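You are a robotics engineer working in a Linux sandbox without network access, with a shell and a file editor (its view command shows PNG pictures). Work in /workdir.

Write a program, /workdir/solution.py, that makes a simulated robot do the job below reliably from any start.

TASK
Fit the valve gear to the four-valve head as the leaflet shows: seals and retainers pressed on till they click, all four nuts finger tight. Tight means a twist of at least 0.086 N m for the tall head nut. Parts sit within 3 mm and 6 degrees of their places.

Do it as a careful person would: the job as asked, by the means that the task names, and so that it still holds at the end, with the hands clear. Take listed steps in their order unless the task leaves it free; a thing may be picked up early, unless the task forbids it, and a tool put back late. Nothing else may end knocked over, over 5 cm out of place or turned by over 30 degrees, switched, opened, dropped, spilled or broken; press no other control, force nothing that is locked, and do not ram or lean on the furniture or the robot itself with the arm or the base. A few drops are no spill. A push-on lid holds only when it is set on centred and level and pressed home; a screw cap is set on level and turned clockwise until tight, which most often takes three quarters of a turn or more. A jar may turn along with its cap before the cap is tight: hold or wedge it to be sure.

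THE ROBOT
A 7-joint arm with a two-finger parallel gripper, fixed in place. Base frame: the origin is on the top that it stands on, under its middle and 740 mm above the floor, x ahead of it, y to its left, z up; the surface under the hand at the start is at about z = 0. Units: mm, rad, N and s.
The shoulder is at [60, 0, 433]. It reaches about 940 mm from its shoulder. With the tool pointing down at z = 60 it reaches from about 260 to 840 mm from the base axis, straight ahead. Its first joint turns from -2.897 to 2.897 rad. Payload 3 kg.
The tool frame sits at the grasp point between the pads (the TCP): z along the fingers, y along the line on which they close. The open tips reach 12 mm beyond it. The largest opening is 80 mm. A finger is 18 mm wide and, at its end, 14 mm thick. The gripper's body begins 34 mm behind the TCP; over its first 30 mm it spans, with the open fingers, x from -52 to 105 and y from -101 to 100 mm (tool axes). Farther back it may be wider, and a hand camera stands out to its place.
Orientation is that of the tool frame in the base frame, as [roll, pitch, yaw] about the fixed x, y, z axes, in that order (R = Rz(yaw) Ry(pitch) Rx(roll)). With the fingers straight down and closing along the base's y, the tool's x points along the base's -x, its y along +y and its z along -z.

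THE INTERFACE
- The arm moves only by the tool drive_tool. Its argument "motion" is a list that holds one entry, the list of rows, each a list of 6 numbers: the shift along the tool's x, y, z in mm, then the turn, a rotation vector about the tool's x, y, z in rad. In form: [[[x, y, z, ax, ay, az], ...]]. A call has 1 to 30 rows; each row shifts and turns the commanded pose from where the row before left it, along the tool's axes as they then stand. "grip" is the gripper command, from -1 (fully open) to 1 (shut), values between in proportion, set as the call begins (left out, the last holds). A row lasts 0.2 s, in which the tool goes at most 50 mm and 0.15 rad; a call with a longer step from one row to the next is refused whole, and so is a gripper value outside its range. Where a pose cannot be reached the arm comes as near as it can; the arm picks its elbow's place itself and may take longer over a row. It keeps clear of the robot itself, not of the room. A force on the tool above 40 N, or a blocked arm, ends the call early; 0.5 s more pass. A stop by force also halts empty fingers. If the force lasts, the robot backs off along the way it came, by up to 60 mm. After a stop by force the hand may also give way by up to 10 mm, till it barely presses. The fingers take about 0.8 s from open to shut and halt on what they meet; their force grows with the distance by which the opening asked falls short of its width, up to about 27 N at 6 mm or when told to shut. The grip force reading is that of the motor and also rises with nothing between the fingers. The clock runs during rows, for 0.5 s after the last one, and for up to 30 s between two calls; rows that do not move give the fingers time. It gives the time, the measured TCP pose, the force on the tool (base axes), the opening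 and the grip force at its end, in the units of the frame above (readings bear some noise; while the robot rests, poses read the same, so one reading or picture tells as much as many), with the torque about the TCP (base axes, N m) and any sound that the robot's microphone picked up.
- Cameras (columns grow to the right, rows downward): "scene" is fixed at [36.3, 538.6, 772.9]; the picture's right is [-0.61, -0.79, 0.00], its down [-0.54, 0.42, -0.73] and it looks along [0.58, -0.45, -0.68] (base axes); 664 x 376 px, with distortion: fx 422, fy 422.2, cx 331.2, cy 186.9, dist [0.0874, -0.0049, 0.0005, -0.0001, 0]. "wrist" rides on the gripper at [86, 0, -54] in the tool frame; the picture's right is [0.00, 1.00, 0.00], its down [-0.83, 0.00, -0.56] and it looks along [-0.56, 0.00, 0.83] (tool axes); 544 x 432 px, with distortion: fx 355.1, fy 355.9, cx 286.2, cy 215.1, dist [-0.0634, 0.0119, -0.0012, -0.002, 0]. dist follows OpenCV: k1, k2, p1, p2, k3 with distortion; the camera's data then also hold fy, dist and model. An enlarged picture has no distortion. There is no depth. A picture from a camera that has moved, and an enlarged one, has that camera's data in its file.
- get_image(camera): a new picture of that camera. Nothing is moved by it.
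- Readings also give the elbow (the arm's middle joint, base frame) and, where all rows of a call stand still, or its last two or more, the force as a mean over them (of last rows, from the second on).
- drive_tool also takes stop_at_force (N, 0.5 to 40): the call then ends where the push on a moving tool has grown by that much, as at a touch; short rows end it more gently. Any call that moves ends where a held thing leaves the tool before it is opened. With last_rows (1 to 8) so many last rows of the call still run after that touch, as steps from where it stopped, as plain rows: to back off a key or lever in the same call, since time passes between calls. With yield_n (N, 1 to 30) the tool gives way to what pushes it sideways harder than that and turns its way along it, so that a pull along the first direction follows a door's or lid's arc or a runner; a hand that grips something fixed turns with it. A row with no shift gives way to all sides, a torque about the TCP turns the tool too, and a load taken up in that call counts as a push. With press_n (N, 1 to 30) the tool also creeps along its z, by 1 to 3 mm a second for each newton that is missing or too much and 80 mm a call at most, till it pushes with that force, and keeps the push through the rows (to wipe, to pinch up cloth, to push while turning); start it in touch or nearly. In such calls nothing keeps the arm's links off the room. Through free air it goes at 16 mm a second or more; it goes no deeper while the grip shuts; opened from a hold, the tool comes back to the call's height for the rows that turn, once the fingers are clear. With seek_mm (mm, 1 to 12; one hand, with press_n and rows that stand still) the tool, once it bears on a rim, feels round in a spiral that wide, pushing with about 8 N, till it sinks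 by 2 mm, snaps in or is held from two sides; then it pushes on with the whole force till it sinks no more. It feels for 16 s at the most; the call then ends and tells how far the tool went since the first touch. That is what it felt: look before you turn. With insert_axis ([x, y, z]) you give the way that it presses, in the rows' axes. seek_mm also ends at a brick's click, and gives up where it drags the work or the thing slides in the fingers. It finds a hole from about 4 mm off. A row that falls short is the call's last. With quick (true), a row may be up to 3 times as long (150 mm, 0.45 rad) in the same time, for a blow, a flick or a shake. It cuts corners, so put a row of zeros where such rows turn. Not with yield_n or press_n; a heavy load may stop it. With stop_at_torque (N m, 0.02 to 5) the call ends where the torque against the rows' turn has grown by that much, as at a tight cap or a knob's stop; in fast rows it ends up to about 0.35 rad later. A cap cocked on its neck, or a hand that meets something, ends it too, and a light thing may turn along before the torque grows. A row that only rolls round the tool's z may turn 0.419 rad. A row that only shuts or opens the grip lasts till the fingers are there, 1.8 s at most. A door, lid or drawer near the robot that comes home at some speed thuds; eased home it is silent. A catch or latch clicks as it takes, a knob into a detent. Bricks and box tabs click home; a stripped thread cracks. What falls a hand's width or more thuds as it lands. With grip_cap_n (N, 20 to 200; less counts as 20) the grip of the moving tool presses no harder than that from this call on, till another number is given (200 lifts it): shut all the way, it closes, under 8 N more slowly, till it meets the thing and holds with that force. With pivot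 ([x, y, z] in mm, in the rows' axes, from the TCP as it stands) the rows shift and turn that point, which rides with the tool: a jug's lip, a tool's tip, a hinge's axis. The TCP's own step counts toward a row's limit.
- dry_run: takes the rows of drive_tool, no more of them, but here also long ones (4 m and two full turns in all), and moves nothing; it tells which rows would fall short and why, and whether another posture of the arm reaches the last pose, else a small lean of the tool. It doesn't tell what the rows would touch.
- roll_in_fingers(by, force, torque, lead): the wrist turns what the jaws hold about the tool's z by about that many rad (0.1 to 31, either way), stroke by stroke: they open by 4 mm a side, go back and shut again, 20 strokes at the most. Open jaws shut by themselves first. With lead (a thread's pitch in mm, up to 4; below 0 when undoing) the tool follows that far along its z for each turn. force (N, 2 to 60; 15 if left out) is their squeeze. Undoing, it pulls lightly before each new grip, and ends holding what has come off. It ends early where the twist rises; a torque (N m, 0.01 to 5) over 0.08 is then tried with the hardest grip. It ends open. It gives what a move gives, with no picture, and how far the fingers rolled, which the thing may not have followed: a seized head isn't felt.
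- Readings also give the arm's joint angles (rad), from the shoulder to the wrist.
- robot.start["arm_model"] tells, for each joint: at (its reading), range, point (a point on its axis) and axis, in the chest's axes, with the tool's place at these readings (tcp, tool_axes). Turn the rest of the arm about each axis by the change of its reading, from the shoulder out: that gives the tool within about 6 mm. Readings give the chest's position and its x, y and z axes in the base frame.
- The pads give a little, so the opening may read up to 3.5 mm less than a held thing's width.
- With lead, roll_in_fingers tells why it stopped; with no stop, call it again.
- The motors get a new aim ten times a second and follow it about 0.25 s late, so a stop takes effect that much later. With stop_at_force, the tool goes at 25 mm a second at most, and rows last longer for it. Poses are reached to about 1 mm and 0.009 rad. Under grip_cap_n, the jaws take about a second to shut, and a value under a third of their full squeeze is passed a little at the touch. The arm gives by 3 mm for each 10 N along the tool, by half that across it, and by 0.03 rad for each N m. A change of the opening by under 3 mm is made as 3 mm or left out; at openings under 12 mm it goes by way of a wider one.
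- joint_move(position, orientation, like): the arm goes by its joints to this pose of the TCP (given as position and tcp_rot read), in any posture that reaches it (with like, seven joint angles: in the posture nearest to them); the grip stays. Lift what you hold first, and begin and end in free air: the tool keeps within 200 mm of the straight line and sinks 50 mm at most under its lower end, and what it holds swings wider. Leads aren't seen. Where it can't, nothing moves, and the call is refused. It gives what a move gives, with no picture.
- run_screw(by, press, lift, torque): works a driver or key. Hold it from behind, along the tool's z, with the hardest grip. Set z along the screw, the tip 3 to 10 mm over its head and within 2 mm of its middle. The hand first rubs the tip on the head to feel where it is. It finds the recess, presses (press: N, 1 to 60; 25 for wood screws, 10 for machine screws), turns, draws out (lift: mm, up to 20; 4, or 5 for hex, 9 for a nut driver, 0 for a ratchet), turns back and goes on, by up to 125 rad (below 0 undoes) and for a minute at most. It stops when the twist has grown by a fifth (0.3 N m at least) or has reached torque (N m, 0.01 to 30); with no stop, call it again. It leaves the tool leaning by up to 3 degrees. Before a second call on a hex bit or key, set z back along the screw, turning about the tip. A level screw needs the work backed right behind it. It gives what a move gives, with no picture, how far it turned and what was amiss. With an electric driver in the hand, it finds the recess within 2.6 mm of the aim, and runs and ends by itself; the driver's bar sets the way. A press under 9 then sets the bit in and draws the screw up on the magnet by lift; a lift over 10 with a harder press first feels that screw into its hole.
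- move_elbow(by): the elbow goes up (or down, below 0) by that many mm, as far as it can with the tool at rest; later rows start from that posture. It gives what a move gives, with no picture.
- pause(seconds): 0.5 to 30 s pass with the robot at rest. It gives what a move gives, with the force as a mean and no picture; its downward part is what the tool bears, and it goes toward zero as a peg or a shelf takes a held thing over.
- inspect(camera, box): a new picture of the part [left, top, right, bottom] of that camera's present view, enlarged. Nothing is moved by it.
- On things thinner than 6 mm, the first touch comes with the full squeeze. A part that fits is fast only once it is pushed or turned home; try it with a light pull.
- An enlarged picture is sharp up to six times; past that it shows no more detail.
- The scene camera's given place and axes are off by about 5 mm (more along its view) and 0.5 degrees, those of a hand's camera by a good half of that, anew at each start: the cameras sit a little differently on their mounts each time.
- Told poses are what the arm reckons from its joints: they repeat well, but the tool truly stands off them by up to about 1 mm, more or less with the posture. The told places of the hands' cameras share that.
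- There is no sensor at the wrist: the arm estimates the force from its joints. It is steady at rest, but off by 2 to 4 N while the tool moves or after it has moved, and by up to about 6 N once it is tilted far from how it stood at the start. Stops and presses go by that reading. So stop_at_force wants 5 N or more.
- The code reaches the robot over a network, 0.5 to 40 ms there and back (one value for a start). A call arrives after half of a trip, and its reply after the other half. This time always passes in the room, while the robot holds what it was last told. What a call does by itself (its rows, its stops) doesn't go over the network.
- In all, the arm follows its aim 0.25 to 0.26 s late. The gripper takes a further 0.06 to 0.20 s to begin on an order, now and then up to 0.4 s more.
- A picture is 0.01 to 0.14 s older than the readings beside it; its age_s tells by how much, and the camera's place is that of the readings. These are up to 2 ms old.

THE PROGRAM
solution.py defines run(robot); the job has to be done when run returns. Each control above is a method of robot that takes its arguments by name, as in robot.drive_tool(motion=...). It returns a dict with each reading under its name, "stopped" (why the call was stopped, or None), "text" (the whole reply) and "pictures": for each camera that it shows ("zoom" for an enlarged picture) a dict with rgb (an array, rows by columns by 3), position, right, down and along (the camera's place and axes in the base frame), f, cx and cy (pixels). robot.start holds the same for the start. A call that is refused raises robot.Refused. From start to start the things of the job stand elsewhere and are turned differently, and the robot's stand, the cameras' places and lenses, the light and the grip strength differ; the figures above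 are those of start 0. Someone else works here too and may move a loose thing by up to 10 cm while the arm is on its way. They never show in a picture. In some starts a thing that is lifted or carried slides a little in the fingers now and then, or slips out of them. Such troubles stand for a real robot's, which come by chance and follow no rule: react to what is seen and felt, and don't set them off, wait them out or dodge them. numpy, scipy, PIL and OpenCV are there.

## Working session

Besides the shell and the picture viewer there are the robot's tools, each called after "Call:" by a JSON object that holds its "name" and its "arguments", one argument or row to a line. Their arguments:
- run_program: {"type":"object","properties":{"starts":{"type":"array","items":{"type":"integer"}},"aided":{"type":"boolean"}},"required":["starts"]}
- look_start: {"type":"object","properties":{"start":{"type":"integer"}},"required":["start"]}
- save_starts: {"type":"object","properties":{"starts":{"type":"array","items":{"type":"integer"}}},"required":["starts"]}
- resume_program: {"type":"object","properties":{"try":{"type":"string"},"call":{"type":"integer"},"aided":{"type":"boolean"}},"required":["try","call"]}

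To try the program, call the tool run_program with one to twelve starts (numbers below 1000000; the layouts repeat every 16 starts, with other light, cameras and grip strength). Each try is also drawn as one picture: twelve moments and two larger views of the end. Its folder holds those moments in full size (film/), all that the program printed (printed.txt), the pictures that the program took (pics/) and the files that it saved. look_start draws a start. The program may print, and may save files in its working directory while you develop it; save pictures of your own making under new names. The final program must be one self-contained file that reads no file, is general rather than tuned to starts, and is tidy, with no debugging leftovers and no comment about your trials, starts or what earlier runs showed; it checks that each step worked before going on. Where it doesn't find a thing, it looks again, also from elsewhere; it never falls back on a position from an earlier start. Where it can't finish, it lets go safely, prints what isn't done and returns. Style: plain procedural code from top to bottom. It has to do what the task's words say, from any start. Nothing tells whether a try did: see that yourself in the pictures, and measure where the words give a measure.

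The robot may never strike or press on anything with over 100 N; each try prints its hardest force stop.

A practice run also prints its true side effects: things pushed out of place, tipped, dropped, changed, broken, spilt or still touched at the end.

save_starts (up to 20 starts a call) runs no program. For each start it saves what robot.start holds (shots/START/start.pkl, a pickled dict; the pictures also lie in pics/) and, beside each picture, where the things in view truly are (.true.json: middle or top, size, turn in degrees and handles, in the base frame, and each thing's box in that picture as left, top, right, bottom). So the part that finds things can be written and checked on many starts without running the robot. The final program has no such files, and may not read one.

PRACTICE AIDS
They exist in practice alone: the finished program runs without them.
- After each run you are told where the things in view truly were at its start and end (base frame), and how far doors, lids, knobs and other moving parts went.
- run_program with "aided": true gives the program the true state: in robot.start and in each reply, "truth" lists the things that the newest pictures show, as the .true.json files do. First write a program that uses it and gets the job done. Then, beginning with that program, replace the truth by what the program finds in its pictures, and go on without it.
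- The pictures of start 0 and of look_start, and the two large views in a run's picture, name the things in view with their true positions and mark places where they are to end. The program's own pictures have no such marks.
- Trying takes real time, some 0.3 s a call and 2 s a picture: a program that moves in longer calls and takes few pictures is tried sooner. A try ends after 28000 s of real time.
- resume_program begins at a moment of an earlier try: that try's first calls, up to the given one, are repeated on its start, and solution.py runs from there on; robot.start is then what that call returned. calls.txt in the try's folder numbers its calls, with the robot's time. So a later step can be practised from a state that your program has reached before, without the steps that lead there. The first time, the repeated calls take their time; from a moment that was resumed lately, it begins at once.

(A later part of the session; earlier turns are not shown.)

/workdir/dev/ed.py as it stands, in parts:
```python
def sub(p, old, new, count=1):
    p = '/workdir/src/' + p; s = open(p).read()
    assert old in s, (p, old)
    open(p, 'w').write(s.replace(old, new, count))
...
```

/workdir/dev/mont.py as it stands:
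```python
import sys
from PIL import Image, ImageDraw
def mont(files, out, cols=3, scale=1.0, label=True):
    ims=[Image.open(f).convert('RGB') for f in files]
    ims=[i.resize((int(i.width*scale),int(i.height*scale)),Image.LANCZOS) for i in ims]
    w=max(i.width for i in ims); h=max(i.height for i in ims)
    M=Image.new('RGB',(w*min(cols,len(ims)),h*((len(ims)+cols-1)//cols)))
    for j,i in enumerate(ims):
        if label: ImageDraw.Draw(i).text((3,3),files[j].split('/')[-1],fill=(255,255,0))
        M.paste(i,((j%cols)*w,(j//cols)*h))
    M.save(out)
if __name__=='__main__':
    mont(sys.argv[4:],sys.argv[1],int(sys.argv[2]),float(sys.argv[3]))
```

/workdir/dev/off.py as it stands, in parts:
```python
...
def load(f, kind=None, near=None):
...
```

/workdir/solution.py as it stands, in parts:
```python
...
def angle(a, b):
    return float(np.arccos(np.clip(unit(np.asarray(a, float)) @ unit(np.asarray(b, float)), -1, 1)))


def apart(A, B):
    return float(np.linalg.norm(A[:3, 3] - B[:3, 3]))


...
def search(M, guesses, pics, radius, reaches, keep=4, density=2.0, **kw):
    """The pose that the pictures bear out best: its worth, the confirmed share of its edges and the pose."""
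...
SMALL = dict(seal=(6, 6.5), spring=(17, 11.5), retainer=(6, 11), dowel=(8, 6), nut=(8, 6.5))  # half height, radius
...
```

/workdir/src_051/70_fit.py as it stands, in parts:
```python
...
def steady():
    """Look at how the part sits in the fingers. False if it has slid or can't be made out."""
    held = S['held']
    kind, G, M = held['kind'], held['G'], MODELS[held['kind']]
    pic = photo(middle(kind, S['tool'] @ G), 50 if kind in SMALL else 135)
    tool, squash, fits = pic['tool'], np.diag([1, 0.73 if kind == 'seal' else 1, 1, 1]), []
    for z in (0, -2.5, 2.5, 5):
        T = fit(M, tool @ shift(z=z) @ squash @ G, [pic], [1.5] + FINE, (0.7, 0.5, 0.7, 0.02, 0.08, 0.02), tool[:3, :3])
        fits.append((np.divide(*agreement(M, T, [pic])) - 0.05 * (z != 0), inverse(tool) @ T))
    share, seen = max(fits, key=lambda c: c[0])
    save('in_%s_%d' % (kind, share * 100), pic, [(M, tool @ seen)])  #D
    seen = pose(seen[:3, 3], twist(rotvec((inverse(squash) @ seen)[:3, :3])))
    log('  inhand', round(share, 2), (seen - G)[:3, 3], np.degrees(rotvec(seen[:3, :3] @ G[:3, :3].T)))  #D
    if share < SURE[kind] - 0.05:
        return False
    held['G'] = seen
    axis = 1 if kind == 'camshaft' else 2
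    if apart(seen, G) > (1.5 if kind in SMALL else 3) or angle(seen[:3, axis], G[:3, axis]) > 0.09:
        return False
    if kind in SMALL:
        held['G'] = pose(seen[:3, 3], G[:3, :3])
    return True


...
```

```bash
cd /workdir; ls runs/052_start120 runs/052_start120/film; ls runs/052_start120/pics | wc -l; ls runs/052_start120/pics | sed -n '1,6p'; awk '$2>380 && $2<640' runs/052_start120/calls.txt | awk '{printf "%s:%s:%s ", $1,$2,substr($4,1,3)}' | fold -w 200
```

```text
runs/052_start120:
calls.txt
film
film.png
pics
printed.txt
solution.py

runs/052_start120/film:
00_0s.png
01_34s.png
02_76s.png
03_101s.png
04_142s.png
05_206s.png
06_289s.png
07_397s.png
08_557s.png
09_658s.png
10_776s.png
11_891s.png
770
000_scene.json
000_scene.png
000_wrist.json
000_wrist.png
004_zoom.json
004_zoom.png
277:380.1:dri 278:380.1:ins 279:382.6:dri 280:384.6:dri 281:385.7:dri 282:386.8:dri 283:387.7:dri 284:389.0:dri 285:389.1:ins 286:389.9:dri 287:390.0:dry 288:395.1:dri 289:395.1:ins 290:395.3:ins 291:
396.1:dri 292:397.2:dri 293:401.1:dri 294:403.4:dri 295:404.1:dri 296:404.9:dri 297:405.8:dri 298:407.1:dri 299:408.2:dri 300:409.7:dri 301:411.4:dri 302:411.6:dry 303:414.4:dri 304:414.4:ins 305:416.
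0:dry 306:418.1:dri 307:418.1:ins 308:421.3:dri 309:423.2:dri 310:424.3:dri 311:425.7:dri 312:427.0:dri 313:427.0:dry 314:432.1:dri 315:435.4:dri 316:436.4:dri 317:437.7:dri 318:437.9:dry 319:441.1:dr
i 320:441.1:ins 321:442.2:dry 322:448.7:dri 323:450.9:dri 324:450.9:ins 325:453.4:dri 326:455.4:dri 327:456.5:dri 328:457.6:dri 329:458.7:dri 330:459.8:dri 331:461.0:dri 332:461.9:dri 333:463.2:dri 33
4:463.2:ins 335:464.1:dri 336:464.1:dry 337:469.6:dri 338:469.7:ins 339:469.9:ins 340:470.7:dri 341:474.9:dri 342:475.6:dri 343:476.6:dri 344:477.9:dri 345:479.0:dri 346:480.4:dri 347:481.8:dri 348:48
3.5:dri 349:483.8:dry 350:485.9:dri 351:485.9:ins 352:487.6:dry 353:492.9:dri 354:492.9:ins 355:497.1:dri 356:499.0:dri 357:500.1:dri 358:501.3:dri 359:502.4:dri 360:503.5:dri 361:504.6:dri 362:506.0:
dri 363:506.0:ins 364:507.6:dri 365:507.6:dry 366:509.1:dri 367:512.4:dri 368:513.8:dri 369:515.1:dri 370:515.3:dry 371:516.9:dri 372:516.9:ins 373:518.0:dry 374:519.9:dri 375:520.0:ins 376:522.1:dri 
377:524.1:dri 378:525.2:dri 379:526.3:dri 380:527.4:dri 381:528.6:dri 382:529.7:dri 383:530.6:dri 384:531.9:dri 385:532.0:ins 386:533.2:dri 387:533.3:dry 388:534.6:dri 389:537.9:dri 390:538.8:dri 391:
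540.1:dri 392:540.4:dry 393:541.9:dri 394:541.9:ins 395:543.0:dry 396:544.9:dri 397:544.9:ins 398:547.1:dri 399:549.1:dri 400:550.2:dri 401:551.5:dri 402:551.5:ins 403:552.4:dri 404:552.4:dry 405:557.
0:dri 406:557.0:dry 407:558.8:dri 408:558.8:ins 409:559.0:ins 410:559.5:dry 411:562.6:dri 412:562.6:ins 413:562.6:ins 414:562.6:ins 415:562.7:ins 416:562.8:ins 417:563.2:dry 418:568.4:dri 419:568.4:in
s 420:568.4:ins 421:568.5:ins 422:568.6:ins 423:568.7:ins 424:569.0:dry 425:573.3:dri 426:573.3:ins 427:573.4:ins 428:573.4:ins 429:573.5:ins 430:573.6:ins 431:573.9:dry 432:576.8:dri 433:576.8:ins 43
4:576.9:ins 435:576.9:ins 436:577.0:ins 437:577.1:ins 438:577.4:dry 439:582.7:dri 440:582.8:ins 441:582.8:ins 442:582.8:ins 443:582.9:ins 444:583.0:ins 445:583.3:dry 446:587.4:dri 447:587.4:ins 448:58
7.4:ins 449:587.5:ins 450:587.5:ins 451:587.6:ins 452:588.1:dry 453:590.8:dri 454:590.8:ins 455:590.8:ins 456:590.9:ins 457:591.0:ins 458:591.0:ins 459:591.4:dry 460:596.7:dri 461:596.8:ins 462:596.8:
ins 463:596.9:ins 464:596.9:ins 465:597.0:ins 466:597.0:ins 467:599.4:dry 468:606.0:dri 469:607.5:dri 470:607.5:ins 471:607.5:ins 472:607.6:ins 473:607.7:ins 474:607.7:ins 475:608.0:dry 476:613.4:dri 
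477:613.4:ins 478:613.4:ins 479:613.5:ins 480:613.5:ins 481:613.6:ins 482:614.0:dry 483:616.9:dri 484:616.9:ins 485:616.9:ins 486:617.0:ins 487:617.1:ins 488:617.1:ins 489:617.5:dry 490:622.2:dri 491:
622.2:ins 492:622.2:ins 493:622.3:ins 494:622.4:ins 495:622.4:ins 496:622.8:dry 497:629.3:dri 498:630.5:dri 499:630.6:ins 500:630.6:ins 501:630.6:ins 502:630.7:ins 503:630.8:ins 504:631.1:dry 505:635.
4:dri 506:635.4:ins 507:635.4:ins 508:635.5:ins 509:635.6:ins 510:635.6:ins 511:636.0:dry 512:638.3:dri 513:638.3:ins 514:638.4:ins 515:638.4:ins 516:638.5:ins 517:638.6:ins 518:638.9:dry 
```

View /workdir/runs/052_start120/film.png

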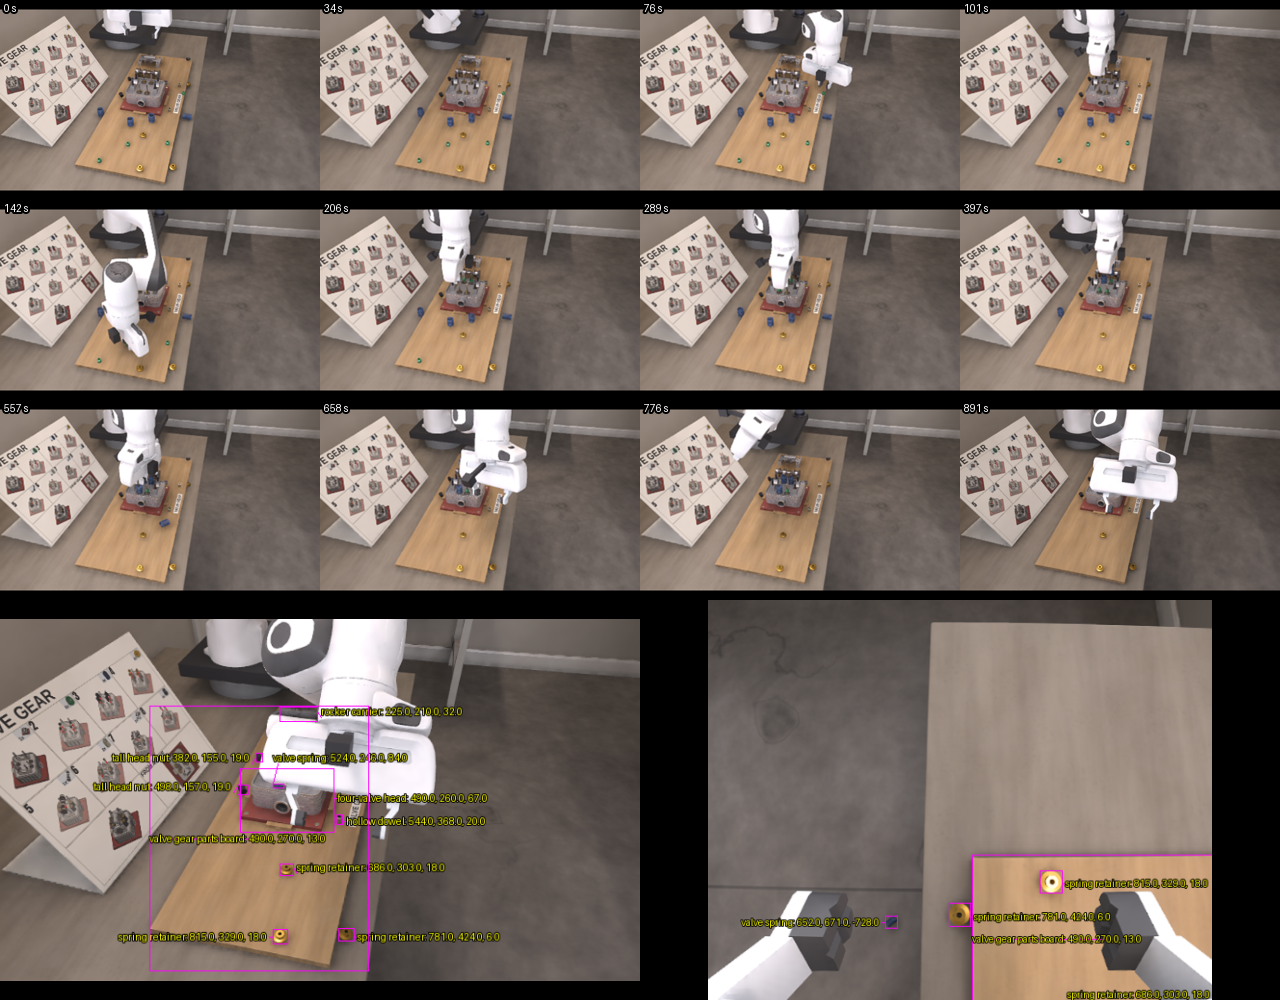

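```bash
cd /workdir/runs/052_start120; ls pics | grep png | awk -F_ '$1>=383 && $1<=420' | tr '\n' ' '; python3 /workdir/dev/mont.py /tmp/m.png 4 0.6 pics/385_zoom.png pics/394_zoom.png pics/397_zoom.png pics/402_zoom.png pics/408_zoom.png pics/409_zoom.png pics/412_zoom.png film/08_557s.png; for n in 394 402 408; do python3 -c "
import json;d=json.load(open('pics/${n}_zoom.json'));print({k:d[k] for k in d if k in('position','along')})"; done
```

```text
394_zoom.png 397_zoom.png 407_zoom.png 416_zoom.png 419_zoom.png {'position': [614.2, 82.7, 182.8], 'along': [0.0037, 0.1938, -0.9811]}Traceback (most recent call last):
  File "/workdir/dev/mont.py", line 13, in <module>
    mont(sys.argv[4:],sys.argv[1],int(sys.argv[2]),float(sys.argv[3]))
    ~~~~^^^^^^^^^^^^^^^^^^^^^^^^^^^^^^^^^^^^^^^^^^^^^^^^^^^^^^^^^^^^^^
  File "/workdir/dev/mont.py", line 4, in mont
    ims=[Image.open(f).convert('RGB') for f in files]
         ~~~~~~~~~~^^^
    fp = builtins.open(filename, "rb")
FileNotFoundError: [Errno 2] No such file or directory: 'pics/385_zoom.png'
Traceback (most recent call last):
  File "<string>", line 2, in <module>
    import json;d=json.load(open('pics/402_zoom.json'));print({k:d[k] for k in d if k in('position','along')})
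                            ~~~~^^^^^^^^^^^^^^^^^^^^^^
FileNotFoundError: [Errno 2] No such file or directory: 'pics/402_zoom.json'
Traceback (most recent call last):
  File "<string>", line 2, in <module>
    import json;d=json.load(open('pics/408_zoom.json'));print({k:d[k] for k in d if k in('position','along')})
                            ~~~~^^^^^^^^^^^^^^^^^^^^^^
FileNotFoundError: [Errno 2] No such file or directory: 'pics/408_zoom.json'
```

View /tmp/m.png

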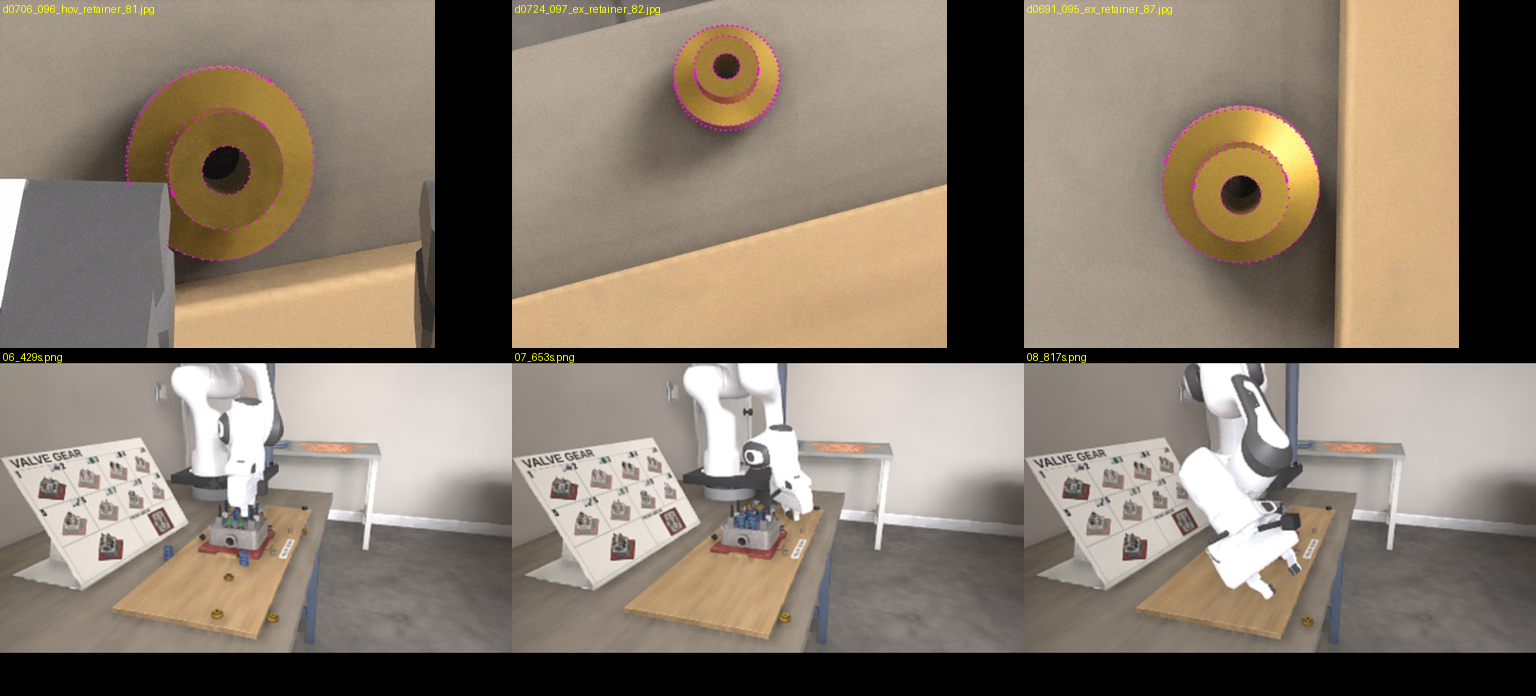

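```bash
cd /workdir/runs/052_start120; ls pics | grep png | awk -F_ '$1>=340 && $1<=420' | tr '\n' ' '; python3 /workdir/dev/mont.py /tmp/m.png 3 0.75 pics/394_zoom.png pics/397_zoom.png film/08_557s.png pics/407_zoom.png pics/416_zoom.png pics/419_zoom.png; for n in 394 397 407; do python3 -c "
import json;d=json.load(open('pics/${n}_zoom.json'));print({k:d[k] for k in d if k in('position','along')})"; done
```

```text
344_zoom.png 347_zoom.png 361_zoom.png 366_zoom.png 376_zoom.png 380_zoom.png 381_zoom.png 394_zoom.png 397_zoom.png 407_zoom.png 416_zoom.png 419_zoom.png {'position': [614.2, 82.7, 182.8], 'along': [0.0037, 0.1938, -0.9811]}
{'position': [557.0, 182.7, 118.7], 'along': [0.3576, -0.4347, -0.8266]}
{'position': [557.2, 185.0, 99.5], 'along': [0.3561, -0.4439, -0.8223]}
```

View /tmp/m.png

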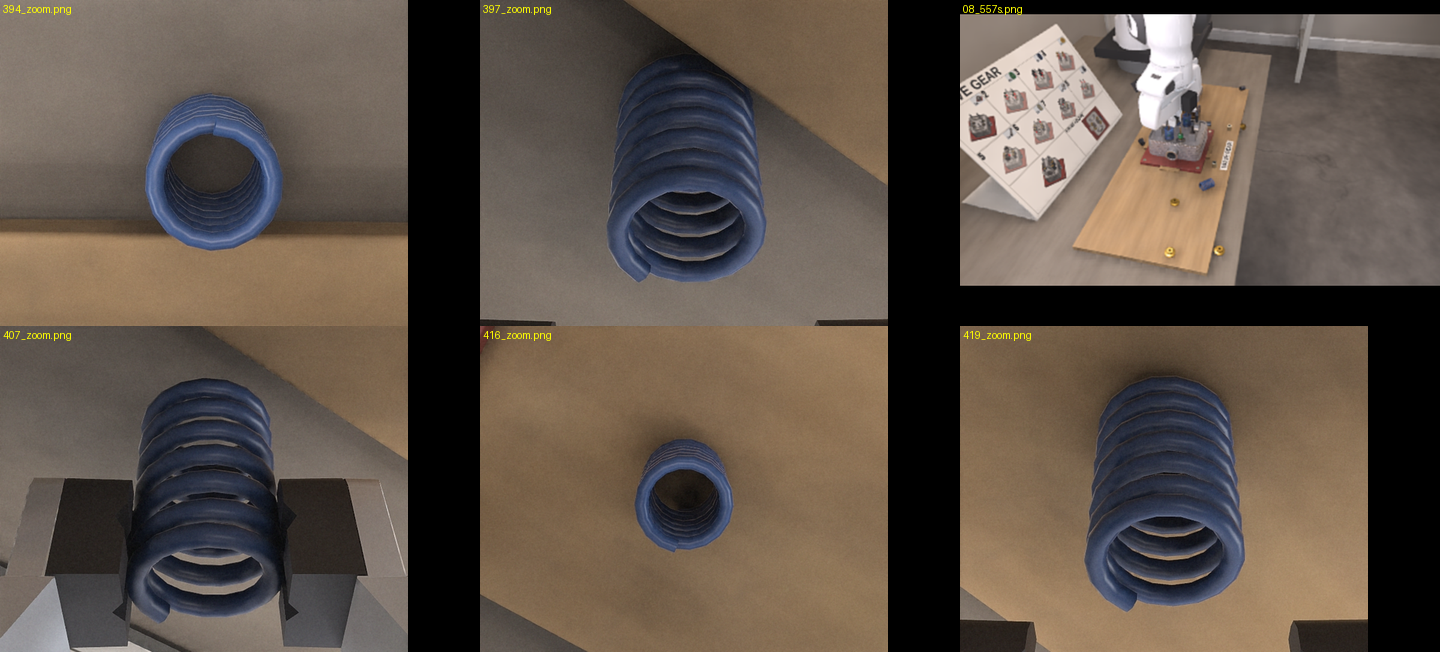

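```bash
cd /workdir/runs/052_start120; python3 - <<'E'
import glob,json,os
fs=sorted(glob.glob('pics/*_zoom.json'), key=lambda f:int(os.path.basename(f).split('_')[0]))
ins=[l.split() for l in open('calls.txt') if 'inspect' in l]
print(len(fs),len(ins))
sel=[(f,i) for f,i in zip(fs,ins) if 490<float(i[1])<563]
for f,i in sel: print(f,i[:2],json.load(open(f))['position'])
os.system('python3 /workdir/dev/mont.py /tmp/m.png 5 0.6 '+' '.join(f.replace('.json','.png') for f,_ in sel[:15]))
E
```

```text
383 383
pics/397_zoom.json ['354', '492.9'] [557.0, 182.7, 118.7]
pics/407_zoom.json ['363', '506.0'] [557.2, 185.0, 99.5]
pics/416_zoom.json ['372', '516.9'] [624.5, 219.9, 195.1]
pics/419_zoom.json ['375', '520.0'] [575.0, 243.6, 125.3]
pics/430_zoom.json ['385', '532.0'] [575.1, 244.7, 111.6]
pics/439_zoom.json ['394', '541.9'] [685.1, 233.9, 196.2]
pics/442_zoom.json ['397', '544.9'] [636.1, 258.8, 126.0]
pics/447_zoom.json ['402', '551.5'] [635.2, 260.5, 110.9]
pics/454_zoom.json ['408', '558.8'] [522.9, 189.9, 219.4]
pics/455_zoom.json ['409', '559.0'] [522.8, 189.9, 219.3]
pics/458_zoom.json ['412', '562.6'] [554.3, 267.4, 496.7]
pics/459_zoom.json ['413', '562.6'] [554.2, 267.4, 496.7]
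pics/460_zoom.json ['414', '562.6'] [554.2, 267.4, 496.7]
pics/461_zoom.json ['415', '562.7'] [554.2, 267.3, 496.7]
pics/462_zoom.json ['416', '562.8'] [554.2, 267.3, 496.7]
```

View /tmp/m.png

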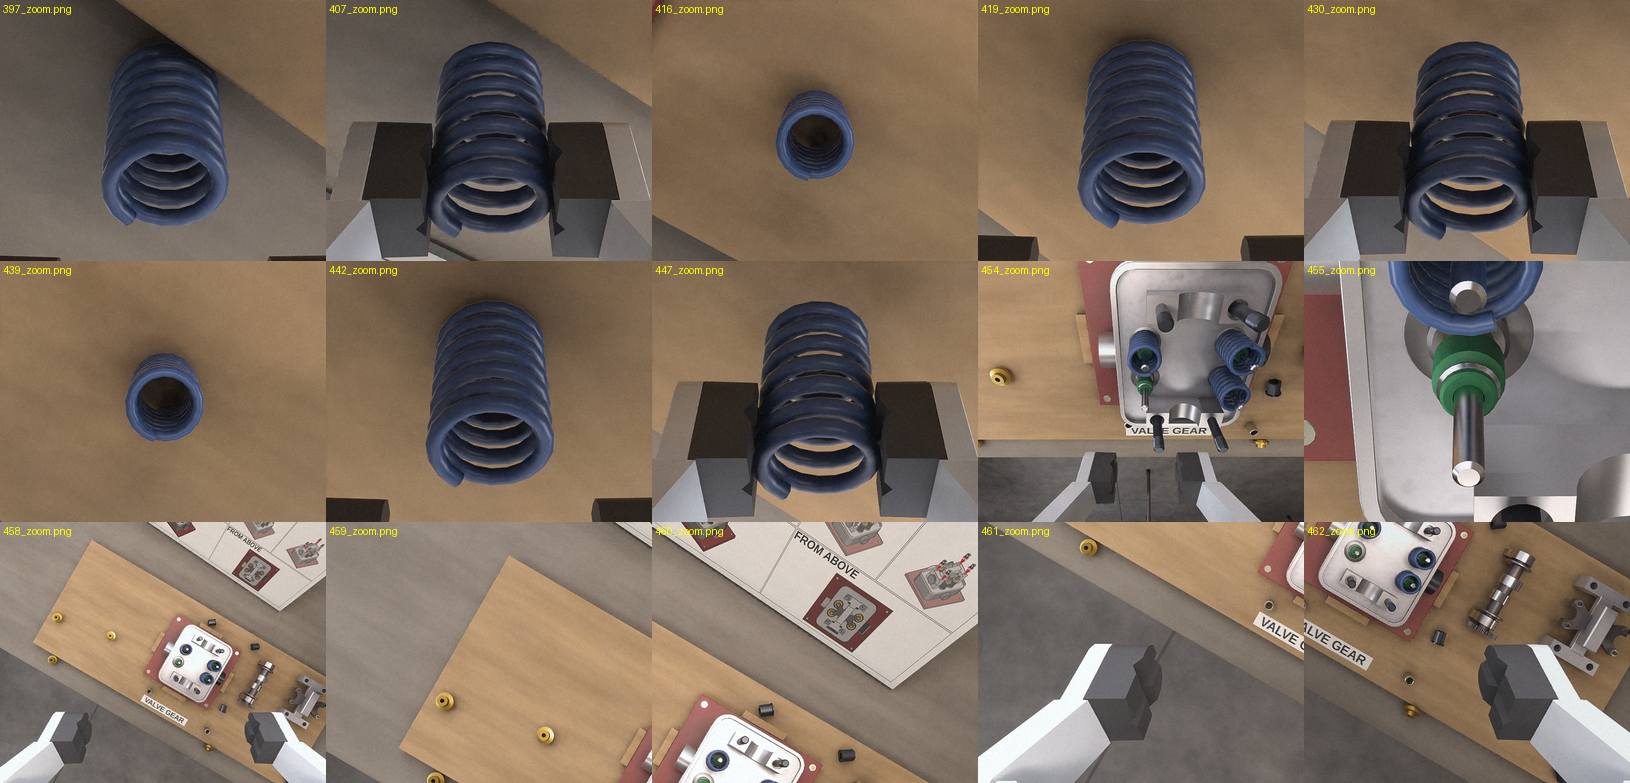

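```bash
cd /workdir; python3 - <<'E'
import glob,re,collections
import numpy as np
SURE=None
import importlib.util
src=open('solution.py').read(); print(re.search(r'SURE = .*',src).group(0))
SURE=eval(re.search(r'SURE = (dict\(.*?\))',src).group(1))
st=collections.defaultdict(collections.Counter); rows=[]
for f in sorted(glob.glob('runs/04[56]_*/log.txt')):
    kind=None; L=open(f).read().split('\n')
    for i,l in enumerate(L):
        m=re.search(r'===== (\w+)',l)
        if m: kind=m.group(1)
        if 'SLIP' in l: st[kind]['slip']+=1
        if ' gap ' in l and ' of ' in l and 'STOP' not in l: st[kind]['grips']+=1
        m=re.search(r'inhand ([\d.\-]+) \[(.*?)\] \[(.*?)\]',l)
        if m and kind in SURE:
            s=float(m.group(1)); d=np.array(m.group(2).split(),float); r=np.array(m.group(3).split(),float)
            st[kind]['n']+=1
            nxt=[x for x in L[i+1:i+4] if x.strip()]
            if nxt and ' place ' in nxt[0]:
                why='share' if s<SURE[kind]-0.05 else 'shift' if np.linalg.norm(d)>(3 if kind in('camshaft','carrier') else 1.5) else 'angle'
                st[kind][why]+=1
                if kind=='spring': rows.append((f[5:17],l[:90],why))
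for k,v in st.items(): print(k,dict(v))
for r in rows: print(*r)
E
```

```text
SURE = dict(seal=0.52, spring=0.55, retainer=0.52, camshaft=0.45, dowel=0.48, carrier=0.5, nut=0.58)  # share of edges
seal {'grips': 139, 'n': 200, 'shift': 4, 'slip': 1}
spring {'grips': 162, 'n': 226, 'shift': 7, 'angle': 22, 'slip': 5, 'share': 2}
retainer {'grips': 143, 'n': 192, 'slip': 7, 'shift': 1, 'angle': 1}
camshaft {'grips': 27, 'n': 47, 'slip': 3, 'share': 1}
dowel {'grips': 54, 'n': 88}
carrier {'grips': 40, 'slip': 1, 'n': 46, 'shift': 1}
nut {'grips': 241, 'n': 181, 'slip': 5, 'shift': 2}
045_start80/  577.6   inhand 0.64 [-1.03  0.24  1.45] [-0.3  -4.56 -0.  ] shift
045_start81/  456.0   inhand 0.53 [-0.22  0.3  -2.71] [ 0.55 -1.47  0.02] shift
045_start81/  481.2   inhand 0.74 [-0.38  0.28 -1.03] [ 0.19 -5.83  0.  ] angle
045_start83/  562.7   inhand 0.63 [-0.56  0.36 -0.64] [-0.15 -5.5  -0.04] angle
045_start83/  613.1   inhand 0.54 [-0.49  0.14  1.85] [ 0.66 -5.9   0.  ] shift
045_start85/  423.9   inhand 0.64 [-0.55  0.35 -0.92] [ 0.02 -6.07 -0.05] angle
045_start85/  446.4   inhand 0.65 [-0.68  0.29 -1.07] [ 0.31 -6.05  0.02] angle
045_start85/  468.9   inhand 0.49 [-0.63  0.13 -0.44] [ 0.04 -4.67 -0.02] share
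045_start85/  493.2   inhand 0.65 [-0.7   0.27 -1.  ] [ 0.37 -6.17  0.03] angle
045_start86/  333.5   inhand 0.72 [-0.57  0.11 -0.8 ] [ 0.16 -6.16 -0.02] angle
045_start89/  528.4   inhand 0.69 [-0.41  0.23 -0.5 ] [-0.09 -5.47 -0.02] angle
045_start89/  550.1   inhand 0.68 [-0.73  0.41 -0.87] [-0.22 -5.96 -0.03] angle
045_start89/  579.2   inhand 0.7 [-0.84  0.22 -0.49] [ 0.21 -5.63 -0.03] angle
045_start89/  608.4   inhand 0.71 [-0.48  0.26 -0.58] [ 0.49 -6.06  0.06] angle
046_start103  515.6   inhand 0.71 [-0.79  0.26 -0.86] [ 0.71 -5.63  0.06] angle
046_start103  595.4   inhand 0.59 [-0.74  0.18 -2.89] [-0.03 -5.48 -0.01] shift
046_start104  473.2   inhand 0.66 [-0.59  0.28 -0.72] [ 0.07 -5.36 -0.01] angle
046_start104  494.7   inhand 0.65 [-0.46  0.18 -0.52] [-0.11 -5.45  0.02] angle
046_start104  552.1   inhand 0.66 [-0.88  0.28 -0.69] [ 0.23 -5.69  0.03] angle
046_start104  574.0   inhand 0.65 [-0.78  0.4  -0.71] [-0.19 -5.49 -0.02] angle
046_start104  594.0   inhand 0.68 [-0.65  0.34 -0.78] [ 0.18 -5.61 -0.01] angle
046_start108  383.0   inhand 0.71 [-0.39  0.18 -0.58] [ 0.43 -5.72  0.04] angle
046_start108  405.9   inhand 0.68 [-0.49  0.26 -0.61] [ 0.18 -5.89  0.01] angle
046_start108  429.4   inhand 0.7 [-0.52  0.26 -0.65] [ 0.45 -5.64  0.06] angle
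046_start93/  401.8   inhand 0.61 [-0.69  0.15  1.61] [-0.28 -4.59 -0.01] shift
046_start95/  832.5   inhand 0.66 [-0.6   0.07  1.9 ] [-0.57 -4.55  0.01] shift
046_start97/  524.9   inhand 0.68 [-0.63  0.36 -0.77] [-0.04 -5.89 -0.02] angle
046_start97/  549.7   inhand 0.49 [0.04 0.24 0.32] [ 0.1   0.1  -0.03] share
046_start97/  687.5   inhand 0.61 [0.11 0.12 1.87] [ 0.2  -2.28  0.03] shift
046_start98/  428.4   inhand 0.67 [-0.59  0.33 -1.02] [ 0.06 -5.84 -0.02] angle
046_start98/  455.3   inhand 0.69 [-0.59  0.11 -0.98] [ 0.07 -5.43 -0.01] angle
```

```bash
cd /workdir; python3 - <<'E'
import glob,re
import numpy as np
A=[];B=[]
for f in sorted(glob.glob('runs/04[3456]_*/log.txt')):
    kind=None; L=open(f).read().split('\n')
    for i,l in enumerate(L):
        m=re.search(r'===== (\w+)',l)
        if m: kind=m.group(1)
        m=re.search(r'inhand ([\d.\-]+) \[(.*?)\] \[(.*?)\]',l)
        if m and kind=='spring':
            s=float(m.group(1)); d=np.array(m.group(2).split(),float); r=np.array(m.group(3).split(),float)
            A.append([s,*d,*r])
            low=[x for x in L[i+1:i+4] if ' lower ' in x]
            if low: B.append((r[1],d[2],float(low[0].split('lower')[1].split()[0])))
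A=np.array(A);B=np.array(B)
print(len(A)); print('tilt y',np.histogram(A[:,5],np.arange(-12,9))[0], np.arange(-12,8))
print('dz',np.histogram(A[:,3],np.arange(-5,5.1,0.5))[0])
print('dx',np.histogram(A[:,1],np.arange(-5,5.1,0.5))[0])
print('share',np.histogram(A[:,0],np.arange(0.3,1.01,0.05))[0])
for lo,hi in ((-8,-4),(-4,-2),(-2,0),(0,6)):
    s=(B[:,0]>lo)&(B[:,0]<=hi); print(lo,hi,s.sum(), s.any() and np.percentile(B[s,2],[0,50,90,100]))
E
```

```text
341
tilt y [ 0  0  0  0  0  7 28 14 28 47 59 76 58 22  2  0  0  0  0  0] [-12 -11 -10  -9  -8  -7  -6  -5  -4  -3  -2  -1   0   1   2   3   4   5
   6   7]
dz [  0   0   0   0   3   0   0   3  52 125 136  11   1   5   4   1   0   0
   0   0]
dx [  0   0   0   0   0   0   0   4  60 212  63   2   0   0   0   0   0   0
   0   0]
share [  0   0   0   4  15  66 110 120  26   0   0   0   0   0]
-8 -4 2 [0.4  1.55 2.47 2.7 ]
-4 -2 14 [-1.2  -0.35  0.55  2.2 ]
-2 0 92 [-1.8 -0.2  0.6  3.6]
0 6 47 [-1.   -0.2   0.94 10.7 ]
```

```bash
cd /workdir/dev; python3 - <<'E'
from ed import *
sub('70_fit.py', '''    if apart(seen, G) > (1.5 if kind in SMALL else 3) or angle(seen[:3, axis], G[:3, axis]) > 0.09:
''', '''    far, steep = (3, 0.125) if kind == 'spring' else (1.5 if kind in SMALL else 3, 0.09)  # a coil's end isn't square
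    if apart(seen, G) > far or angle(seen[:3, axis], G[:3, axis]) > steep:
''')
E
cd ..; ./mk.sh final; diff final_052.py solution.py; cp solution.py final_053.py; rm -rf src_053; cp -r src src_053
```

```text
1972 solution.py
1635c1635,1636
<     if apart(seen, G) > (1.5 if kind in SMALL else 3) or angle(seen[:3, axis], G[:3, axis]) > 0.09:
---
>     far, steep = (3, 0.125) if kind == 'spring' else (1.5 if kind in SMALL else 3, 0.09)  # a coil's end isn't square
>     if apart(seen, G) > far or angle(seen[:3, axis], G[:3, axis]) > steep:
```

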